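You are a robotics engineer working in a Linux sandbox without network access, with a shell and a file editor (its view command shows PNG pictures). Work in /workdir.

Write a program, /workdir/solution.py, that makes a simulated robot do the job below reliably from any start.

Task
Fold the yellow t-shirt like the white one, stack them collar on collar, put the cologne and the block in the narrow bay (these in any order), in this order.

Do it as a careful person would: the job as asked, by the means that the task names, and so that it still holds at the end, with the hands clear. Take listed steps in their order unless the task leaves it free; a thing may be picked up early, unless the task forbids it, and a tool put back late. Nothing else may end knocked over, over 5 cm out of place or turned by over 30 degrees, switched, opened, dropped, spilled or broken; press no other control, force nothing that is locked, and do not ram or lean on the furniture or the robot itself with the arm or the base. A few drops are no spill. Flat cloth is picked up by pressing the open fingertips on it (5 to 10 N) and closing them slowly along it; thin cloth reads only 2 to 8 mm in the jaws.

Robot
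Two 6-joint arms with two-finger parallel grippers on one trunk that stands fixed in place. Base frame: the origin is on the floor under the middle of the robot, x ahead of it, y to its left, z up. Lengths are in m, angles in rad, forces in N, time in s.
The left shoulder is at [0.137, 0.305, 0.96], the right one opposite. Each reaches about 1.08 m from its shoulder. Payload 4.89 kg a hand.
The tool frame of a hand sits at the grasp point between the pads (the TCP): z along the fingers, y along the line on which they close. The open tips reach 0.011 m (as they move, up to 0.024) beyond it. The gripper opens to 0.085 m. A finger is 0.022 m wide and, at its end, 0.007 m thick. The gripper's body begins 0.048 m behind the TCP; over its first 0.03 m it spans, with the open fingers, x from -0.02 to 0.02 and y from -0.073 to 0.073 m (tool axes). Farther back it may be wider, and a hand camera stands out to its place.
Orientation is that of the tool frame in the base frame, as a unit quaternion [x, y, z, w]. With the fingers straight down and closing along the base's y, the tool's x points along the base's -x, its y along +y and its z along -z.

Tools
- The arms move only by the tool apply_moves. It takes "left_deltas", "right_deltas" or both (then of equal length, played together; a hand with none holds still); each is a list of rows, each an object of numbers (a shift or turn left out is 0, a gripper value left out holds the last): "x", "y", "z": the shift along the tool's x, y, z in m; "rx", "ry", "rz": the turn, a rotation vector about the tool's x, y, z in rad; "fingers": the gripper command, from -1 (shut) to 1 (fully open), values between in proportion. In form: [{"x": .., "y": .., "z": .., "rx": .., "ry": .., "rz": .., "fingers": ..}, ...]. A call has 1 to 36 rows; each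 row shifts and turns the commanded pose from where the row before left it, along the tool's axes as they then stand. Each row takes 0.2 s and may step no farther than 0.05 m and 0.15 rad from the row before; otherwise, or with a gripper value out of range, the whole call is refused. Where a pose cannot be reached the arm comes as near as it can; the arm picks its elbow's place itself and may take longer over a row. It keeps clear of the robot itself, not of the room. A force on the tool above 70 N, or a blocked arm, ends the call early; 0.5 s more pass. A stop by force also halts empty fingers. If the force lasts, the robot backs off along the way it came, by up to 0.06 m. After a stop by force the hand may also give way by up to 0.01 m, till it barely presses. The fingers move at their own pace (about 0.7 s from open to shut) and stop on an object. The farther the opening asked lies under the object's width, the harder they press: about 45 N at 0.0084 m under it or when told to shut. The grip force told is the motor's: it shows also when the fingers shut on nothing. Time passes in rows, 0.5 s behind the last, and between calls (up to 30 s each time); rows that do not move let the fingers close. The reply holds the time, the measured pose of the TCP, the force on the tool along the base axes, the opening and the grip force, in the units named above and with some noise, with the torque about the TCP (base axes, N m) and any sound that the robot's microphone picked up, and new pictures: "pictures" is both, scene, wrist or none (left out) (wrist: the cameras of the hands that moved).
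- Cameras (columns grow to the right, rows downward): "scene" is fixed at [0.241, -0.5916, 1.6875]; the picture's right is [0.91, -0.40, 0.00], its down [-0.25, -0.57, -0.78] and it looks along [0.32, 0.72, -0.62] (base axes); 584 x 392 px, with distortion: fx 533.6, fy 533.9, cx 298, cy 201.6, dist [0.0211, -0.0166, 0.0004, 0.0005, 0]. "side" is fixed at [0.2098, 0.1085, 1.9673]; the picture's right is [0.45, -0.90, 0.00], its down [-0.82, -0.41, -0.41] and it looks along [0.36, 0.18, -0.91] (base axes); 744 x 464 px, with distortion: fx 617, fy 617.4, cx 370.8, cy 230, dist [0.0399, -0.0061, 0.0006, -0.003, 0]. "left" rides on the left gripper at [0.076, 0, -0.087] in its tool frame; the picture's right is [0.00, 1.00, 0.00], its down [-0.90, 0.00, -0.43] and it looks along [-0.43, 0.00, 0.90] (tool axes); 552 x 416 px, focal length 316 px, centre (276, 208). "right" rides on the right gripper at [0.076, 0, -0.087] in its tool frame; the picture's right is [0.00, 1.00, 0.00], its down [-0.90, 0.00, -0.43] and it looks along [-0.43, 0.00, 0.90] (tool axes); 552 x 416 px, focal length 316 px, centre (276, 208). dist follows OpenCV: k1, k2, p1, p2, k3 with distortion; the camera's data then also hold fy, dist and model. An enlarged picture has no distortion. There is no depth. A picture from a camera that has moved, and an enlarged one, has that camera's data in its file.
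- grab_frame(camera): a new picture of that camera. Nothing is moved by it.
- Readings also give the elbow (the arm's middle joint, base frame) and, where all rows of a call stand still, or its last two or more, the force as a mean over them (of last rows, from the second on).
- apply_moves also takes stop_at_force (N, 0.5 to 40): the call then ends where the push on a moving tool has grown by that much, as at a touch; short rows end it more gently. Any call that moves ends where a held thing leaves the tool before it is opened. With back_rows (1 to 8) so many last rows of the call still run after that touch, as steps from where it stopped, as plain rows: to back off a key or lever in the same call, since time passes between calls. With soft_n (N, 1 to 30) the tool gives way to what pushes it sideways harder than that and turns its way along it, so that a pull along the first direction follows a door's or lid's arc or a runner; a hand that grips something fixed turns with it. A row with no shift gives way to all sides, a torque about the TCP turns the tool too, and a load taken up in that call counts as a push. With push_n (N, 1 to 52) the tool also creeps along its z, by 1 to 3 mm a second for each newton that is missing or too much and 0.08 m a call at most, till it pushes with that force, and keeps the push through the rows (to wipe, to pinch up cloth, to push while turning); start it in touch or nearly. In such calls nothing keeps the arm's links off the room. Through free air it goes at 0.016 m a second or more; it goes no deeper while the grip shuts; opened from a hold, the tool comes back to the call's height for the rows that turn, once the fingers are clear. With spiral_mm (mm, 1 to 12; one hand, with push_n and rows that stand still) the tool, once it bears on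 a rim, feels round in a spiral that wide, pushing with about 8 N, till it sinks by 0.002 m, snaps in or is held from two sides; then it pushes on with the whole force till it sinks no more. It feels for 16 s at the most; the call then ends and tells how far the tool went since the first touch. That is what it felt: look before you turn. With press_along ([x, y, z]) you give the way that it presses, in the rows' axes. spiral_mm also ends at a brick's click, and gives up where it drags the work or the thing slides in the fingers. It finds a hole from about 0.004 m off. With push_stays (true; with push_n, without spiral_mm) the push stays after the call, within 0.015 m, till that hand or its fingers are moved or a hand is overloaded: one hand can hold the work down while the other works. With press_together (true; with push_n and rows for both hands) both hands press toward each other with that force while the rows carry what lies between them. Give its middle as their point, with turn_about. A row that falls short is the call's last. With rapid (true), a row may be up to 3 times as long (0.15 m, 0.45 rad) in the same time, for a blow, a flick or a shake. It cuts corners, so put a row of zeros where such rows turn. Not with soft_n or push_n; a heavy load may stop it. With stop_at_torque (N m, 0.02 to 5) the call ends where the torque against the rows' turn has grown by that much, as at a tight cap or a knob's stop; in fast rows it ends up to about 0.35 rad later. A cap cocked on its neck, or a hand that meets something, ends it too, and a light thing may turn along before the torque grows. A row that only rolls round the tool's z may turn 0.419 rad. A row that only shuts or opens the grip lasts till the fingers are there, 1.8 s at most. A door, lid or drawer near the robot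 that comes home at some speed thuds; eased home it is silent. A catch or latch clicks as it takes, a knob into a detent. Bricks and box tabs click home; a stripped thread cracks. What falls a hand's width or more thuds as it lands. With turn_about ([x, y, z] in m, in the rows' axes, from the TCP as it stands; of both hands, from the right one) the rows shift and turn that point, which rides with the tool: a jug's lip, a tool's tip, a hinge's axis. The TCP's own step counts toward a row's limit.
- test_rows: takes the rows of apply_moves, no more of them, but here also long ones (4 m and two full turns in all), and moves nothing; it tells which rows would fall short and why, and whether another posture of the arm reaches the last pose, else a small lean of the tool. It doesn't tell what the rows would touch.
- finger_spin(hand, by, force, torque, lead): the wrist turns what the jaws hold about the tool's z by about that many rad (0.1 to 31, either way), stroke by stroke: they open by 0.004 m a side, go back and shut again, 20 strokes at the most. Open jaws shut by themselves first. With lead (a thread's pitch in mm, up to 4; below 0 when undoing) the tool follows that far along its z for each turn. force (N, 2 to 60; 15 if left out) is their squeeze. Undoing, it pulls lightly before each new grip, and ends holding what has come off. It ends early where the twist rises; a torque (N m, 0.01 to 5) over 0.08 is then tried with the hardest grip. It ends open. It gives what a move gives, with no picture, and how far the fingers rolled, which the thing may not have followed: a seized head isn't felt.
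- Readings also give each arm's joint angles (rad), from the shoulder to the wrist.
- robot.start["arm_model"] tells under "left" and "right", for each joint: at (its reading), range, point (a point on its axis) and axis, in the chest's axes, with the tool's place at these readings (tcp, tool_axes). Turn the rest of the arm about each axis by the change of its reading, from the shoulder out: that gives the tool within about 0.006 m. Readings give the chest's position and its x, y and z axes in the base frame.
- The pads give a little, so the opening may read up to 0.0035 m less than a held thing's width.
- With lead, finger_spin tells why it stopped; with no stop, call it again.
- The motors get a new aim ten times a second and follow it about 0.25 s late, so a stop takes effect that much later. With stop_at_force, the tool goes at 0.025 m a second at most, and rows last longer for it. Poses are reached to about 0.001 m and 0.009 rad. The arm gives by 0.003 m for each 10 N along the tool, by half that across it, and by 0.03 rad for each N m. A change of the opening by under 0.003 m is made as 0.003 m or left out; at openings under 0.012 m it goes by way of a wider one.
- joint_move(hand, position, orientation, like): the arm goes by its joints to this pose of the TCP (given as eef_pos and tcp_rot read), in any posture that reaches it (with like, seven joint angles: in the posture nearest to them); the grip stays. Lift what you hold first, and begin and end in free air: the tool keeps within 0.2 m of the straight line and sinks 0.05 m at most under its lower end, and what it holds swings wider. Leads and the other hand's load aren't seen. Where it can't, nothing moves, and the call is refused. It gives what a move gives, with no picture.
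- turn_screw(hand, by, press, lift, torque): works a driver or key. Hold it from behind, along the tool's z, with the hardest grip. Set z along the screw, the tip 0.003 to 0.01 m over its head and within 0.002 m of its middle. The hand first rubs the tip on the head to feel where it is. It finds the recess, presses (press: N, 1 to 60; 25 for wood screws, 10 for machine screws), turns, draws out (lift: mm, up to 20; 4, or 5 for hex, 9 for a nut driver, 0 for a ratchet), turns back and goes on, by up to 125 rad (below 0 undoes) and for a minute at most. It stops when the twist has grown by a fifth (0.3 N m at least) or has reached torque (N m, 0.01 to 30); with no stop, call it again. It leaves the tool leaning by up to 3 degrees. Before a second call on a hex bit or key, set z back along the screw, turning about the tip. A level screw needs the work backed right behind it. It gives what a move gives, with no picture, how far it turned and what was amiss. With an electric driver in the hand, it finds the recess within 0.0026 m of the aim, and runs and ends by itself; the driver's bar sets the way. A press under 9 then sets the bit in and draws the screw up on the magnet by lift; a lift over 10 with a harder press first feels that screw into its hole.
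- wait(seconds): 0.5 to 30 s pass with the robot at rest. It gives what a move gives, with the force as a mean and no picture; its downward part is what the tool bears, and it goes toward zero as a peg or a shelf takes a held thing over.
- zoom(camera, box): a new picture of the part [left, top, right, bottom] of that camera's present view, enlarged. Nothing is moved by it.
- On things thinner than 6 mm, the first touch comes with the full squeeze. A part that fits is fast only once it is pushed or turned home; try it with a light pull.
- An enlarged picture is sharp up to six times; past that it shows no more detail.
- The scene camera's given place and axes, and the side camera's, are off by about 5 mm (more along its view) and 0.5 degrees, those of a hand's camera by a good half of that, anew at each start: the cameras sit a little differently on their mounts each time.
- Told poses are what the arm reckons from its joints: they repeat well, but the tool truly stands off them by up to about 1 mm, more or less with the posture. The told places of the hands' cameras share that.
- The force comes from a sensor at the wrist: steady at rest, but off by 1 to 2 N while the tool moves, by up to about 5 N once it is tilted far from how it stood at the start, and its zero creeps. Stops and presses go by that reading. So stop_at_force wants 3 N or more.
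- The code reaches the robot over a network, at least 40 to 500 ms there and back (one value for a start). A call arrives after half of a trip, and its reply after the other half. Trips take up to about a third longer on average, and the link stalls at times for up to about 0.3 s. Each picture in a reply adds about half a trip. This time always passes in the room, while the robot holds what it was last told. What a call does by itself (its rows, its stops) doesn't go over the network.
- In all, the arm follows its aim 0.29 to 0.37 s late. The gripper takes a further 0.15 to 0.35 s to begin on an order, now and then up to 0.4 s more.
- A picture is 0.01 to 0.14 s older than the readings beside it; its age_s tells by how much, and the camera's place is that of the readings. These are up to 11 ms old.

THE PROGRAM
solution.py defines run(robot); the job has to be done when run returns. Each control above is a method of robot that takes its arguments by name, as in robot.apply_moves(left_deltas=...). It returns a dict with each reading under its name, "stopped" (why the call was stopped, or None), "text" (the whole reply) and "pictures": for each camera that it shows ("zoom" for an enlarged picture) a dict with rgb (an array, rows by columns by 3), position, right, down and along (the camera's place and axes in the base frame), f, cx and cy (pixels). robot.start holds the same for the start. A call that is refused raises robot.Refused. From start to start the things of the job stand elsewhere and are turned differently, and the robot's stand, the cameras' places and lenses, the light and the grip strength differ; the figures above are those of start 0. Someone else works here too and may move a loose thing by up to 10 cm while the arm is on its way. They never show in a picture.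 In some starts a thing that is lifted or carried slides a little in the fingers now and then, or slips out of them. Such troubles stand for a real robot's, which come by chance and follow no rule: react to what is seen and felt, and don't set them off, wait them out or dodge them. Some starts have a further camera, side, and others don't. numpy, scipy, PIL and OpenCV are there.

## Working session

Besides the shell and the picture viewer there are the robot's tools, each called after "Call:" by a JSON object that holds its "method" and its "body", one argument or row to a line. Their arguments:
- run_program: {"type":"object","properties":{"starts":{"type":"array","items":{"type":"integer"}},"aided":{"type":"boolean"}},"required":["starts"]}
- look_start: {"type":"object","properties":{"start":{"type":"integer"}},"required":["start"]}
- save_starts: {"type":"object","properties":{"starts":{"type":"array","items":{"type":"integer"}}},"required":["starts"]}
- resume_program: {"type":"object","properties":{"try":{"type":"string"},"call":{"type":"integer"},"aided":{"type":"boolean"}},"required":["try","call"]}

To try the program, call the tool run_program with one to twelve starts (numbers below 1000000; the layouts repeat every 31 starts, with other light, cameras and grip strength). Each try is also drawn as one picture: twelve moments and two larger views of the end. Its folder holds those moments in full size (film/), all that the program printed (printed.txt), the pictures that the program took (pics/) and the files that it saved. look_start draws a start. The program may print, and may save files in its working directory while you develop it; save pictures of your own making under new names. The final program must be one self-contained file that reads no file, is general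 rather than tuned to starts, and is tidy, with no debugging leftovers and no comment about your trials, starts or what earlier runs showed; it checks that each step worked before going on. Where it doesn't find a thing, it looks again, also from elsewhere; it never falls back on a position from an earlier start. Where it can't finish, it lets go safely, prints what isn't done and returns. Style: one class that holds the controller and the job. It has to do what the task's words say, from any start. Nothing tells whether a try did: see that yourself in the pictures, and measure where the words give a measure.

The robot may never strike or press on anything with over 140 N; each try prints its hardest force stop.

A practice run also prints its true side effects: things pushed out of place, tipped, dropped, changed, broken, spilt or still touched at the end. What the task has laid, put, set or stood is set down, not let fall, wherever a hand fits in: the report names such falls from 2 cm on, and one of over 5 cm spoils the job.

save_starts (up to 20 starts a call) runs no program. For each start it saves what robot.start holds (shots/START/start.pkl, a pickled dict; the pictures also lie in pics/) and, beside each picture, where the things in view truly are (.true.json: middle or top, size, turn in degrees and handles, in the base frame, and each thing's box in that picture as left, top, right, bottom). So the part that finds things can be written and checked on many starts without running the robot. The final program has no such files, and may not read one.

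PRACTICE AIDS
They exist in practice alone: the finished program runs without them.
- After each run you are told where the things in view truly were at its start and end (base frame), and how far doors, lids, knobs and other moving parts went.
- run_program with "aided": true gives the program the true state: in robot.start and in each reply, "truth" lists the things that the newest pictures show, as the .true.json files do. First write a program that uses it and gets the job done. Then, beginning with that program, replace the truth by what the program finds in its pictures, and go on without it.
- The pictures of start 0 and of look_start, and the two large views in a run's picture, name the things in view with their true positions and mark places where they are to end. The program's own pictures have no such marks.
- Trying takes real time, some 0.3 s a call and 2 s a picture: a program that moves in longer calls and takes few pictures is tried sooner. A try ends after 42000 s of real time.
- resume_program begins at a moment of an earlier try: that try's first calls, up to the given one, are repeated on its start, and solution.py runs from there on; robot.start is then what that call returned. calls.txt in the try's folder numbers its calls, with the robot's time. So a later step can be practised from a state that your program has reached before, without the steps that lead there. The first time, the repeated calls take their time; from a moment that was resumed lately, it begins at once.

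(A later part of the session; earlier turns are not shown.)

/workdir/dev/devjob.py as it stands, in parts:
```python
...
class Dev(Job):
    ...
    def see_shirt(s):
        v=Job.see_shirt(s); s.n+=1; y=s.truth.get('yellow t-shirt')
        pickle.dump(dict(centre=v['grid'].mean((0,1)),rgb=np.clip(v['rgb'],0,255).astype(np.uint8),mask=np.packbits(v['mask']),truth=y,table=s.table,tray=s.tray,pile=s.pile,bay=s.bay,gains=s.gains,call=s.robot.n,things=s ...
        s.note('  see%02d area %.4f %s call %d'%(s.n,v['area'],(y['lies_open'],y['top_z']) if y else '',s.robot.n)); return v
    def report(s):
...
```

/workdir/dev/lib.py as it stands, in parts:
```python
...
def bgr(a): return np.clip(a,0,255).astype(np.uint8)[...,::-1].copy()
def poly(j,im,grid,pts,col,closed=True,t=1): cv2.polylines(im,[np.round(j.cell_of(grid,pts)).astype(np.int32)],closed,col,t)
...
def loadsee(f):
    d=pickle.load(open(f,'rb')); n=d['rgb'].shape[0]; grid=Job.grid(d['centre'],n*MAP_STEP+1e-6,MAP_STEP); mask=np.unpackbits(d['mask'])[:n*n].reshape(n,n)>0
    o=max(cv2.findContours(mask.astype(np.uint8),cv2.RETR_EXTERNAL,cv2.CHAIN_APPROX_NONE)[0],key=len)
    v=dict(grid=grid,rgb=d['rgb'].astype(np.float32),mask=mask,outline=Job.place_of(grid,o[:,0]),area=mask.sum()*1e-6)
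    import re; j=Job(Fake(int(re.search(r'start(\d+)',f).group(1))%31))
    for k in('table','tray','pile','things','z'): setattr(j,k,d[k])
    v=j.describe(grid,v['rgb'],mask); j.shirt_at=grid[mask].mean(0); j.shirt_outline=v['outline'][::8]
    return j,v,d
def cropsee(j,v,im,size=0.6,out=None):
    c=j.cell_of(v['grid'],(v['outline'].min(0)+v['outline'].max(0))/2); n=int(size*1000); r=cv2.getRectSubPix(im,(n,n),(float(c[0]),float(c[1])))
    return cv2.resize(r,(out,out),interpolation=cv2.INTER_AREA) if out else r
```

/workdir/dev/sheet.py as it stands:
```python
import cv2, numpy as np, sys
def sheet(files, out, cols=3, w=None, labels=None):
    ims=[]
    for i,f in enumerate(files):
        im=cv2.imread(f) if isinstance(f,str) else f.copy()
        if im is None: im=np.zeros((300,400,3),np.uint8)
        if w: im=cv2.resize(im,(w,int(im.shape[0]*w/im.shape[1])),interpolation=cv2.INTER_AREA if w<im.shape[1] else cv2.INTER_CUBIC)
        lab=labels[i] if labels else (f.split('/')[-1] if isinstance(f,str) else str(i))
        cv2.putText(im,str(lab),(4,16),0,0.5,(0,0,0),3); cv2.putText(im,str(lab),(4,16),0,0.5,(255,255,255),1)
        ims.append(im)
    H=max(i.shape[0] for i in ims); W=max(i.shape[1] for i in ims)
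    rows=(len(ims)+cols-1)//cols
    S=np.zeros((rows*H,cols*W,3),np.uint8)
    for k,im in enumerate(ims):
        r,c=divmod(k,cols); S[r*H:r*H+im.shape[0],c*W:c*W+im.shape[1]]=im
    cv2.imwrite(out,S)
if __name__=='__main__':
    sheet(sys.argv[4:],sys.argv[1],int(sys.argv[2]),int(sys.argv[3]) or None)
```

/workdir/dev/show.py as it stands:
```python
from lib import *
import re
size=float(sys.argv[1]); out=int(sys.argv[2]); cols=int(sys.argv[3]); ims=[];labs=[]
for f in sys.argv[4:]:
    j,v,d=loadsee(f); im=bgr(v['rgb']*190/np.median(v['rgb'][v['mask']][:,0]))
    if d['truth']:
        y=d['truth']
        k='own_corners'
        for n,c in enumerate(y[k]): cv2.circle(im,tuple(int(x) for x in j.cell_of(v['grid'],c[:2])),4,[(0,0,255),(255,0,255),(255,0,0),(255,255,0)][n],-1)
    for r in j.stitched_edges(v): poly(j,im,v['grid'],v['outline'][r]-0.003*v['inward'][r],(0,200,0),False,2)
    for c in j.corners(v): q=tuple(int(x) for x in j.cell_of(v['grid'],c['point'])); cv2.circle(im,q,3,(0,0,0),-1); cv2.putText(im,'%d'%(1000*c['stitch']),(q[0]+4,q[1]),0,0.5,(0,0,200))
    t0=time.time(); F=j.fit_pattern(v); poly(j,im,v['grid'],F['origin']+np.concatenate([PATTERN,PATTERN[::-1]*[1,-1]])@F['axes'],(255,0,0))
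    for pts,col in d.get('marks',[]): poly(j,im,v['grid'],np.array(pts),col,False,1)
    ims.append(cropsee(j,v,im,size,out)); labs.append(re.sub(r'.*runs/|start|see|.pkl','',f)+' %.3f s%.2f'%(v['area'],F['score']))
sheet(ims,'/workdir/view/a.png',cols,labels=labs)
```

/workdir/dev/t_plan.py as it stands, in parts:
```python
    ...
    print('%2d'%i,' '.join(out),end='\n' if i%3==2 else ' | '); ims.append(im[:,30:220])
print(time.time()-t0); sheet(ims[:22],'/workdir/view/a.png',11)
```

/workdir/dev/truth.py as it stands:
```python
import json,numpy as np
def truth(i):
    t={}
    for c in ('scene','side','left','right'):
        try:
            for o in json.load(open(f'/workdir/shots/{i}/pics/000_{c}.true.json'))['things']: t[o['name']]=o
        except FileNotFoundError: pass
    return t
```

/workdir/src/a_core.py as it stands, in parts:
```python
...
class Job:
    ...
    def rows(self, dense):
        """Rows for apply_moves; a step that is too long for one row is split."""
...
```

Call:
{"method": "run_program", "body": {
  "starts": [0,1,2,4,6,9,16,20],
  "aided": true
}}

```text
start 0: the program ran to its end; ended at 272 s after 95 calls; force stops 0; side effects: none; picture: runs/012_start0/film.png
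truly, at the start (base frame, m): yellow t-shirt middle [0.765, 0.331, 0.766], its own corners (two of the hem, then the upper outer ends) [[0.784, 0.334, 0.741], [0.726, 0.368, 0.741], [0.69, 0.389, 0.745], [0.858, 0.299, 0.741]], the middle of its top edge [0.709, 0.432, 0.741], 24% lying open; cologne middle [0.957, 0.074, 0.785], turned 121.0 degrees; narrow bay top [0.488, 0.579, 0.744], turned 61.0 degrees; block middle [0.83, 0.054, 0.76], turned 76.0 degrees; teal gift tray middle [0.555, 0.702, 0.757], turned -29.0 degrees; folded white t-shirt middle [0.573, 0.735, 0.754], turned -29.0 degrees; toy car middle [0.615, -0.629, 0.831], turned -126.0 degrees; box lid middle [0.459, -0.785, 0.897], turned -135.0 degrees; ball of jute twine middle [0.771, -0.474, 0.837], turned -117.0 degrees; gift box middle [0.459, -0.785, 0.848], turned -135.0 degrees
truly, at the end (base frame, m): yellow t-shirt middle [0.802, 0.332, 0.746], its own corners (two of the hem, then the upper outer ends) [[0.554, 0.367, 0.742], [0.709, 0.585, 0.742], [1.003, 0.38, 0.759], [0.804, 0.105, 0.745]], the middle of its top edge [0.949, 0.211, 0.754], 84% lying open; cologne middle [0.749, 0.864, 0.785], turned 172.0 degrees; narrow bay top [0.488, 0.579, 0.744], turned 61.0 degrees; block middle [0.33, 0.684, 0.76], turned 111.0 degrees; toy car middle [0.615, -0.629, 0.831], turned -126.0 degrees; ball of jute twine middle [0.771, -0.474, 0.837], turned -117.0 degrees; gift box middle [0.459, -0.785, 0.848], turned -135.0 degrees

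start 1: the program ran to its end; ended at 263 s after 110 calls; force stops 0; side effects: none; picture: runs/012_start1/film.png
truly, at the start (base frame, m): yellow t-shirt middle [0.727, 0.442, 0.766], its own corners (two of the hem, then the upper outer ends) [[0.744, 0.45, 0.741], [0.68, 0.468, 0.741], [0.639, 0.478, 0.745], [0.826, 0.436, 0.741]], the middle of its top edge [0.647, 0.525, 0.741], 24% lying open; cologne middle [0.762, 0.131, 0.785], turned -74.0 degrees; narrow bay top [0.327, 0.565, 0.744], turned 47.0 degrees; block middle [0.852, 0.305, 0.76], turned 10.0 degrees; toy car middle [0.544, -0.559, 0.831], turned -126.0 degrees; folded white t-shirt middle [0.448, 0.695, 0.754], turned -43.0 degrees; teal gift tray middle [0.423, 0.667, 0.757], turned -43.0 degrees; box lid middle [0.389, -0.714, 0.897], turned -135.0 degrees; ball of jute twine middle [0.7, -0.403, 0.837], turned -117.0 degrees; gift box middle [0.389, -0.714, 0.848], turned -135.0 degrees
truly, at the end (base frame, m): yellow t-shirt middle [0.708, 0.526, 0.754], its own corners (two of the hem, then the upper outer ends) [[0.658, 0.598, 0.75], [0.522, 0.426, 0.742], [0.744, 0.464, 0.772], [0.916, 0.523, 0.747]], the middle of its top edge [0.855, 0.496, 0.762], 39% lying open; cologne middle [0.753, 0.833, 0.785], turned -19.0 degrees; narrow bay top [0.327, 0.565, 0.744], turned 47.0 degrees; block middle [0.615, 0.834, 0.76], turned 37.0 degrees; toy car middle [0.544, -0.559, 0.831], turned -126.0 degrees; box lid middle [0.389, -0.714, 0.897], turned -135.0 degrees; ball of jute twine middle [0.7, -0.403, 0.837], turned -117.0 degrees; gift box middle [0.389, -0.714, 0.848], turned -135.0 degrees

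start 2: the program ran to its end; ended at 264 s after 96 calls; force stops 0; side effects: none; picture: runs/012_start2/film.png
truly, at the start (base frame, m): yellow t-shirt middle [0.8, -0.295, 0.766], its own corners (two of the hem, then the upper outer ends) [[0.816, -0.284, 0.741], [0.749, -0.28, 0.741], [0.707, -0.278, 0.745], [0.898, -0.281, 0.741]], the middle of its top edge [0.704, -0.231, 0.741], 24% lying open; cologne middle [0.903, -0.535, 0.785], turned -105.0 degrees; narrow bay top [0.58, -0.099, 0.744], turned 64.0 degrees; block middle [1.014, -0.369, 0.76], turned 32.0 degrees; folded white t-shirt middle [0.659, 0.06, 0.754], turned -26.0 degrees; teal gift tray middle [0.642, 0.026, 0.757], turned -26.0 degrees
truly, at the end (base frame, m): yellow t-shirt middle [0.884, -0.31, 0.75], its own corners (two of the hem, then the upper outer ends) [[0.828, -0.245, 0.747], [1.044, -0.093, 0.745], [0.718, -0.215, 0.744], [0.908, -0.51, 0.744]], the middle of its top edge [0.775, -0.383, 0.747], 50% lying open; cologne middle [0.988, -0.671, 0.785], turned -111.0 degrees; narrow bay top [0.58, -0.099, 0.744], turned 64.0 degrees; block middle [0.688, 0.271, 0.76], turned 44.0 degrees

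start 4: the program ran to its end; ended at 222 s after 87 calls; force stops 0; side effects: none; picture: runs/012_start4/film.png
truly, at the start (base frame, m): yellow t-shirt middle [0.735, -0.361, 0.766], its own corners (two of the hem, then the upper outer ends) [[0.753, -0.366, 0.741], [0.713, -0.312, 0.741], [0.688, -0.279, 0.745], [0.808, -0.427, 0.741]], the middle of its top edge [0.722, -0.247, 0.741], 24% lying open; cologne middle [0.953, -0.48, 0.785], turned 9.0 degrees; narrow bay top [0.639, 0.096, 0.744], turned -4.0 degrees; block middle [0.678, -0.736, 0.76], turned -150.0 degrees; teal gift tray middle [0.779, 0.087, 0.757], turned -94.0 degrees; folded white t-shirt middle [0.817, 0.085, 0.754], turned -94.0 degrees
truly, at the end (base frame, m): yellow t-shirt middle [0.862, -0.334, 0.753], its own corners (two of the hem, then the upper outer ends) [[0.737, -0.306, 0.749], [0.891, -0.134, 0.741], [0.864, -0.298, 0.741], [0.795, -0.522, 0.77]], the middle of its top edge [0.839, -0.376, 0.743], 44% lying open; cologne middle [0.963, -0.767, 0.785], turned -15.0 degrees; narrow bay top [0.639, 0.096, 0.744], turned -4.0 degrees; block middle [0.705, -0.807, 0.76], turned -124.0 degrees

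start 6: the program ran to its end; ended at 215 s after 84 calls; force stops 0; side effects: none; picture: runs/012_start6/film.png
truly, at the start (base frame, m): yellow t-shirt middle [0.803, -0.299, 0.766], its own corners (two of the hem, then the upper outer ends) [[0.818, -0.31, 0.741], [0.8, -0.246, 0.741], [0.788, -0.206, 0.745], [0.848, -0.387, 0.741]], the middle of its top edge [0.831, -0.188, 0.741], 24% lying open; cologne middle [0.855, -0.52, 0.785], turned -45.0 degrees; narrow bay top [0.653, 0.126, 0.744], turned -1.0 degrees; block middle [0.898, -0.608, 0.76], turned -113.0 degrees; ball of jute twine middle [0.21, -0.88, 0.837], turned -162.0 degrees; teal gift tray middle [0.793, 0.124, 0.757], turned -91.0 degrees; folded white t-shirt middle [0.83, 0.124, 0.754], turned -91.0 degrees
truly, at the end (base frame, m): yellow t-shirt middle [0.79, -0.278, 0.746], its own corners (two of the hem, then the upper outer ends) [[0.9, -0.495, 0.742], [0.609, -0.448, 0.742], [0.65, -0.164, 0.741], [0.959, -0.236, 0.741]], the middle of its top edge [0.829, -0.089, 0.742], 84% lying open; cologne middle [0.854, -0.747, 0.785], turned -55.0 degrees; narrow bay top [0.653, 0.126, 0.744], turned -1.0 degrees; block middle [0.955, -0.688, 0.76], turned 160.0 degrees

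start 9: the program ran to its end; ended at 201 s after 85 calls; force stops 0; side effects: none; picture: runs/012_start9/film.png
truly, at the start (base frame, m): yellow t-shirt middle [0.839, -0.382, 0.766], its own corners (two of the hem, then the upper outer ends) [[0.858, -0.378, 0.741], [0.798, -0.347, 0.741], [0.76, -0.329, 0.745], [0.934, -0.408, 0.741]], the middle of its top edge [0.777, -0.285, 0.741], 24% lying open; cologne middle [1.01, -0.535, 0.785], turned -94.0 degrees; narrow bay top [0.462, -0.187, 0.744], turned 52.0 degrees; block middle [0.901, -0.519, 0.76], turned -46.0 degrees; folded white t-shirt middle [0.57, -0.046, 0.754], turned -38.0 degrees; teal gift tray middle [0.547, -0.075, 0.757], turned -38.0 degrees
truly, at the end (base frame, m): yellow t-shirt middle [0.829, -0.304, 0.747], its own corners (two of the hem, then the upper outer ends) [[0.759, -0.559, 0.743], [0.599, -0.335, 0.742], [0.801, -0.056, 0.745], [1.015, -0.374, 0.749]], the middle of its top edge [0.928, -0.212, 0.742], 82% lying open; cologne middle [0.987, -0.69, 0.785], turned -101.0 degrees; narrow bay top [0.462, -0.187, 0.744], turned 52.0 degrees; block middle [0.706, 0.246, 0.76], turned 43.0 degrees

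start 16: the program ran to its end; ended at 253 s after 90 calls; force stops 0; side effects: none; picture: runs/012_start16/film.png
truly, at the start (base frame, m): yellow t-shirt middle [0.813, -0.336, 0.766], its own corners (two of the hem, then the upper outer ends) [[0.831, -0.343, 0.741], [0.797, -0.285, 0.741], [0.775, -0.249, 0.745], [0.879, -0.409, 0.741]], the middle of its top edge [0.813, -0.221, 0.741], 24% lying open; cologne middle [0.781, -0.472, 0.785], turned 14.0 degrees; narrow bay top [0.72, 0.093, 0.744], turned 5.0 degrees; block middle [0.701, -0.556, 0.76], turned -151.0 degrees; teal gift tray middle [0.859, 0.106, 0.757], turned -85.0 degrees; folded white t-shirt middle [0.897, 0.109, 0.754], turned -85.0 degrees
truly, at the end (base frame, m): yellow t-shirt middle [0.821, -0.328, 0.746], its own corners (two of the hem, then the upper outer ends) [[0.878, -0.55, 0.742], [0.6, -0.454, 0.742], [0.695, -0.183, 0.741], [0.968, -0.314, 0.741]], the middle of its top edge [0.904, -0.159, 0.742], 82% lying open; cologne middle [0.924, -0.764, 0.785], turned -61.0 degrees; narrow bay top [0.72, 0.093, 0.744], turned 5.0 degrees; block middle [0.804, -0.765, 0.76], turned 156.0 degrees

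start 20: the program ran to its end; ended at 283 s after 102 calls; force stops 0; side effects: none; picture: runs/012_start20/film.png
truly, at the start (base frame, m): yellow t-shirt middle [0.654, 0.516, 0.766], its own corners (two of the hem, then the upper outer ends) [[0.67, 0.526, 0.741], [0.604, 0.535, 0.741], [0.562, 0.539, 0.745], [0.752, 0.523, 0.741]], the middle of its top edge [0.562, 0.586, 0.741], 24% lying open; cologne middle [0.767, 0.151, 0.785], turned -81.0 degrees; narrow bay top [0.413, 0.664, 0.744], turned 31.0 degrees; block middle [0.832, 0.315, 0.76], turned 174.0 degrees; teal gift tray middle [0.533, 0.736, 0.757], turned -59.0 degrees; folded white t-shirt middle [0.565, 0.755, 0.754], turned -59.0 degrees
truly, at the end (base frame, m): yellow t-shirt middle [0.803, 0.378, 0.747], its own corners (two of the hem, then the upper outer ends) [[1.043, 0.394, 0.742], [0.879, 0.167, 0.741], [0.64, 0.273, 0.743], [0.83, 0.552, 0.741]], the middle of its top edge [0.648, 0.471, 0.742], 78% lying open; cologne middle [0.759, 0.846, 0.785], turned -31.0 degrees; narrow bay top [0.413, 0.664, 0.744], turned 31.0 degrees; block middle [0.26, 0.726, 0.76], turned -120.0 degrees; toy car middle [0.544, -0.559, 0.831], turned -126.0 degrees; box lid middle [0.389, -0.714, 0.897], turned -135.0 degrees; ball of jute twine middle [0.7, -0.403, 0.837], turned -117.0 degrees; gift box middle [0.389, -0.714, 0.848], turned -135.0 degrees
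```

```bash
cd /workdir/dev; cat > rows.py <<'E'
from lib import *
import re
# usage: rows.py run first px starts...
run,first,px=sys.argv[1],int(sys.argv[2]),int(sys.argv[3]); R=[]
for s in sys.argv[4:]:
    row=[]
    for f in sorted(glob.glob(f'/workdir/runs/{run}_start{s}/see*.pkl'))[first-1:]:
        j,v,d=loadsee(f); im=bgr(v['rgb']*190/np.median(v['rgb'][v['mask']][:,0])); y=d['truth']
        for pts,col in d.get('marks',[]): poly(j,im,v['grid'],np.array(pts),col,False,2)
        im=cropsee(j,v,im,0.6,px); cv2.putText(im,'%s/%s %s'%(s,f[-6:-4],y['lies_open'] if y else ''),(3,14),0,.5,(255,0,0),1); row.append(im)
    R.append(row)
n=max(map(len,R)); cv2.imwrite('/workdir/view/a.png',np.hstack([np.vstack(r+[np.zeros((px,px,3),np.uint8)]*(n-len(r))) for r in R]))
E
python3 rows.py 012 3 250 0 1 2 4 6 9 16 20; for s in 0 2 6; do echo $s; grep -v parking ../runs/012_start$s/log.txt | tail -n +4 | cut -c1-100; done
```

```text
0
   87|  73 hanging the shirt by two corners
  102| 258   pinch l z6 t0.0 w4 F3 r z4 t0.2 w4 F4
  111| 410 the shirt hangs 0.38 m wide
  127| 567   see03 area 0.0902 (0.61, 0.774) call 51
  127| 567 score 0.28 up 1
  127| 567 pulling the shirt within reach of the right hand
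  141| 705   pinch l z3 t0.0 w4 F2
  149| 776   see04 area 0.0669 (0.46, 0.778) call 59
  149| 776 score 0.17 up 1
  149| 776 hanging the shirt by two corners
  176|1110   pinch l z7 t0.0 w5 F2 r z8 t0.4 w1 F1
  183|1144   see05 area 0.0676 (0.46, 0.777) call 67
  183|1144 score 0.17 up 1
  183|1144 hanging the shirt by two corners
  201|1292   pinch l z3 t0.0 w4 F2 r z7 t0.4 w4 F1
  210|1389 the shirt hangs 0.45 m wide
  226|1486   see06 area 0.0785 (0.53, 0.776) call 81
  226|1486 score 0.32 up 0
  248|1650   pinch l z4 t0.0 w3 F2 r z5 t0.2 w4 F3
  254|1709 the shirt hangs 0.23 m wide
  271|1776   see07 area 0.1271 (0.84, 0.783) call 95
2
   82|  70 hanging the shirt by two corners
  102| 331   pinch l z6 t0.6 w4 F-0 r z4 t0.0 w4 F4
  112| 516 the shirt hangs 0.38 m wide
  126| 632   see03 area 0.0934 (0.61, 0.778) call 50
  126| 632 score 0.28 up 1
  126| 632 pulling the shirt within reach of the left hand
  146| 791   pinch r z2 t0.0 w4 F2
  153| 849   see04 area 0.0816 (0.55, 0.774) call 58
  153| 849 score 0.20 up 1
  153| 849 hanging the shirt by two corners
  176|1074   pinch l z3 t0.2 w3 F2 r z6 t0.0 w4 F2
  182|1157 the shirt hangs 0.47 m wide
  200|1266   see05 area 0.0820 (0.55, 0.779) call 72
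  200|1266 score 0.29 up 1
  200|1266 pulling the shirt within reach of the left hand
  214|1364   pinch r z2 t0.0 w4 F3
  221|1411   see06 area 0.0729 (0.5, 0.78) call 80
  221|1411 score 0.18 up 1
  228|1415   off by 0.143 left at [ 0.855 -0.242  0.753 -0.827  0.339 -0.368  0.036]
  228|1415   off by 0.130 right at [ 1.032 -0.117  0.755 -0.434  0.59  -0.273  0.036]
  235|1420   pinch l z102 t0.9 w0 F-2 r z122 t0.6 w0 F0
  242|1426   see07 area 0.0730 (0.5, 0.78) call 88
  242|1426 score 0.19 up 1
  249|1430   off by 0.177 left at [ 0.855 -0.242  0.753 -0.827  0.339 -0.368  0.036]
  249|1430   off by 0.136 right at [ 1.032 -0.117  0.755 -0.434  0.59  -0.273  0.036]
  256|1435   pinch l z117 t0.9 w0 F-1 r z126 t0.6 w0 F0
  262|1441   see08 area 0.0729 (0.5, 0.78) call 96
6
   79|  65 hanging the shirt by two corners
   93| 215   pinch l z5 t0.2 w4 F2 r z5 t0.0 w4 F4
  101| 360 the shirt hangs 0.38 m wide
  113| 479   see03 area 0.1063 (0.71, 0.776) call 48
  113| 479 score 0.44 up 0
  113| 479 pulling the shirt within reach of the left hand
  131| 645   pinch r z3 t0.1 w4 F2
  140| 704   see04 area 0.0837 (0.57, 0.777) call 56
  140| 704 score 0.27 up 0
  158| 896   pinch l z8 t0.3 w4 F2 r z3 t0.0 w4 F2
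  164| 973 the shirt hangs 0.37 m wide
  180|1081   see05 area 0.1287 (0.85, 0.767) call 70
  180|1081 score 0.49 up 0
  192|1157   pinch l z3 t0.0 w3 F2 r z2 t0.0 w3 F2
  198|1226 the shirt hangs 0.25 m wide
  214|1318   see06 area 0.1279 (0.84, 0.772) call 84
```

View /workdir/view/a.png

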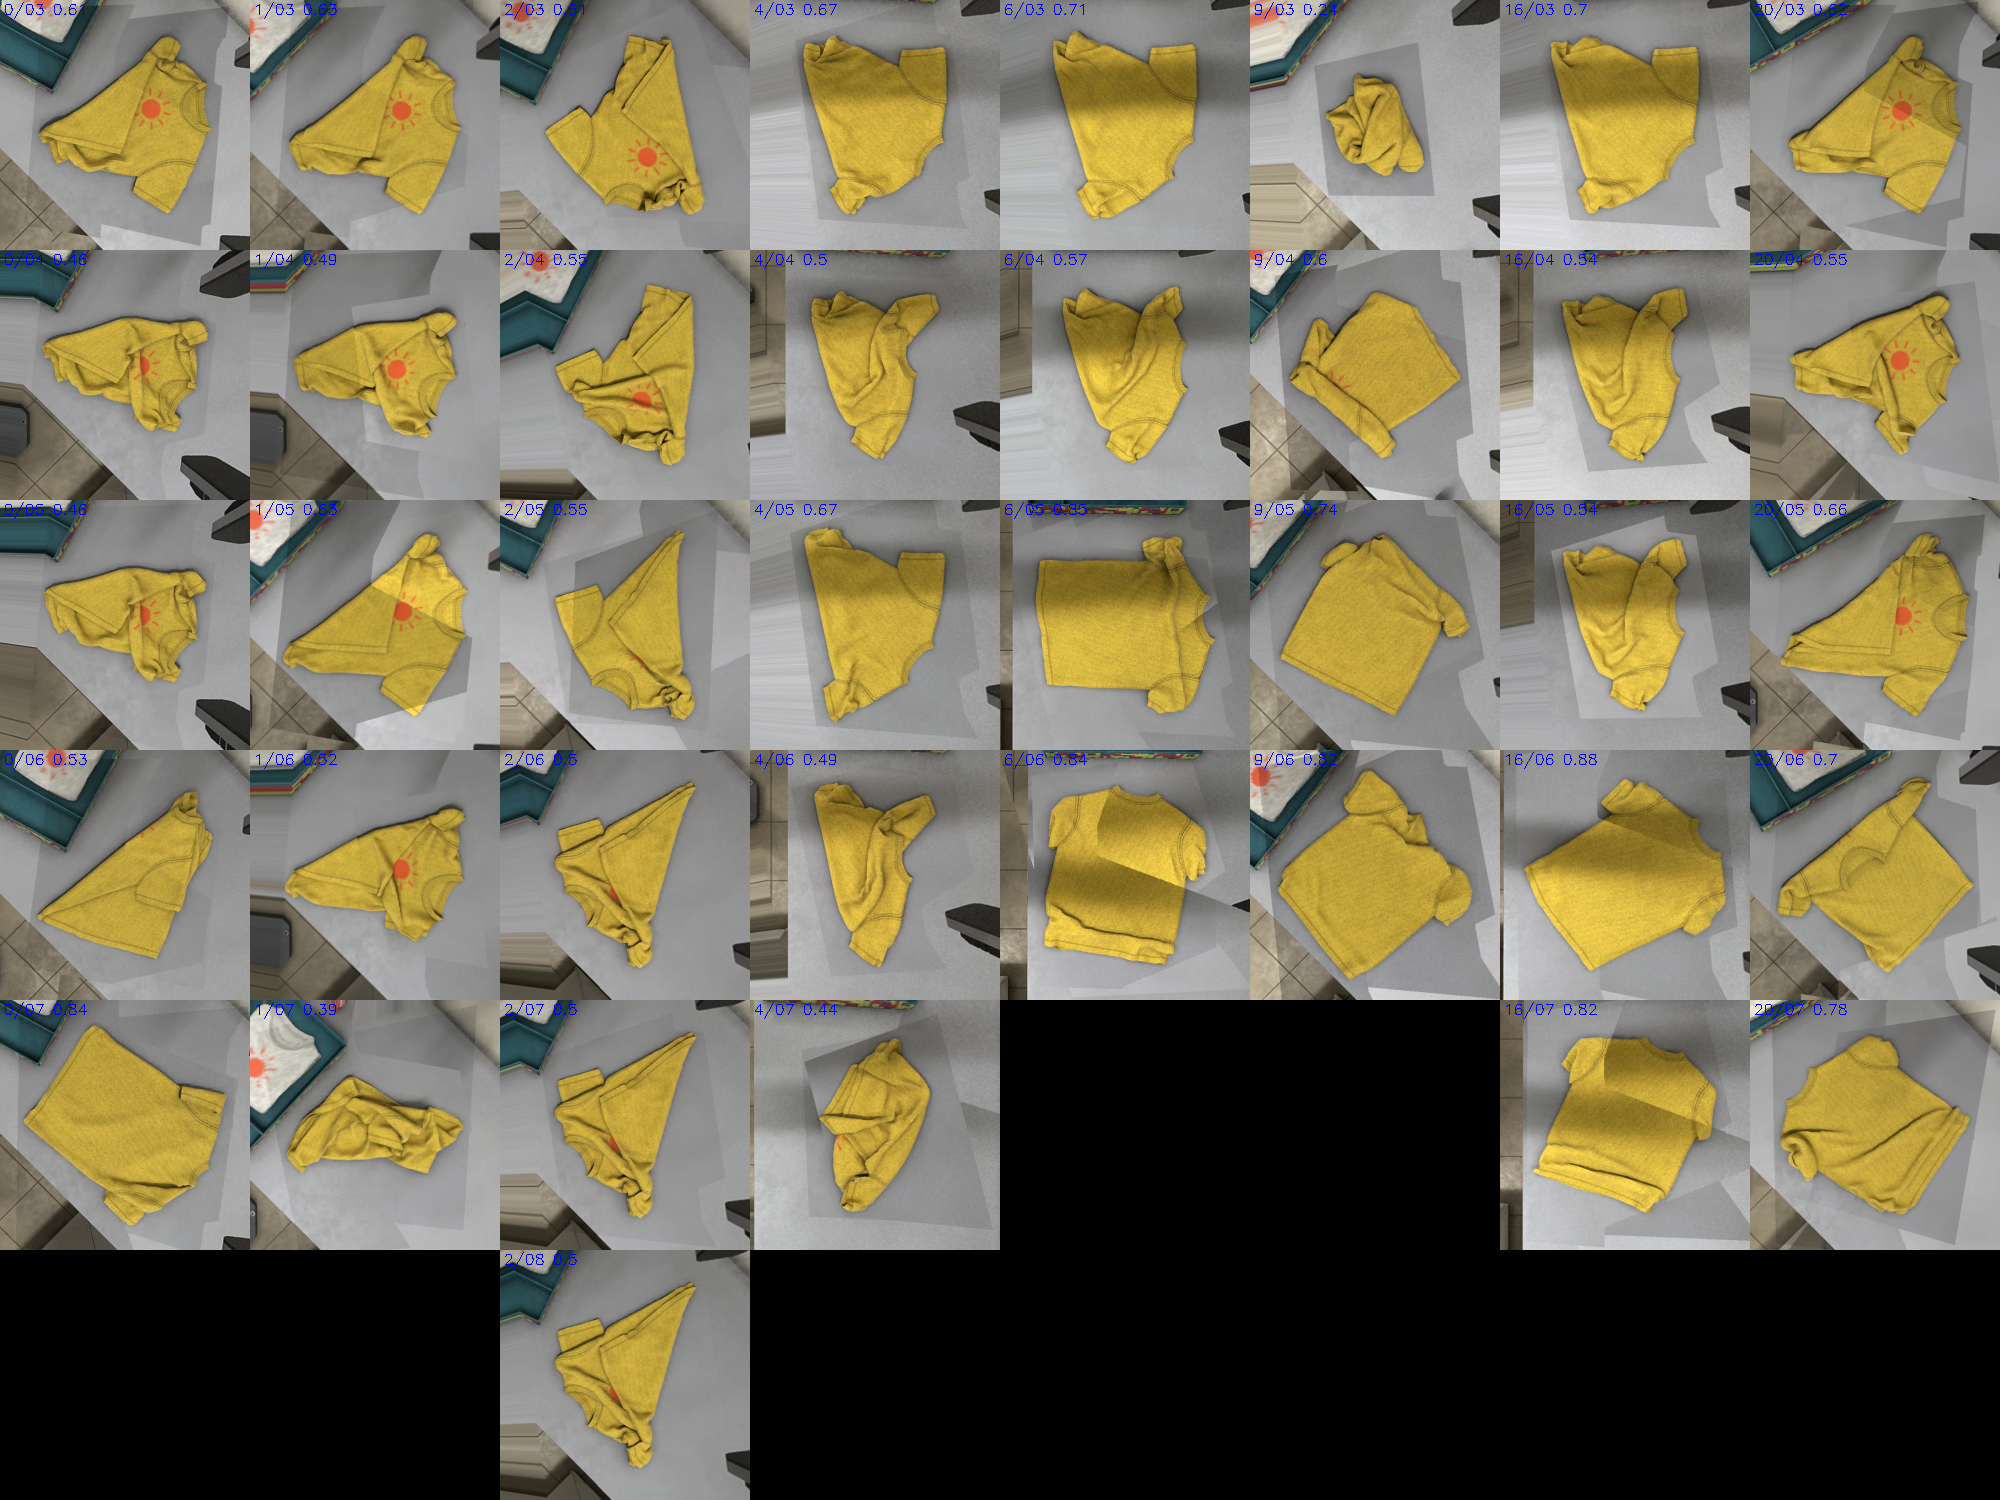

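```bash
cd /workdir/dev; R=../runs/012_start; python3 show.py 0.58 520 3 ${R}6/see05.pkl ${R}16/see06.pkl ${R}9/see06.pkl ${R}0/see07.pkl ${R}6/see06.pkl ${R}16/see07.pkl; grep -h -A3 'see05' ${R}16/log.txt | cut -c1-90
```

```text
  170|1014   see05 area 0.0799 (0.54, 0.774) call 62
  170|1014 score 0.24 up 0
  188|1160   pinch l z6 t0.3 w2 F1 r z2 t0.0 w4 F3
  195|1230 the shirt hangs 0.32 m wide
```

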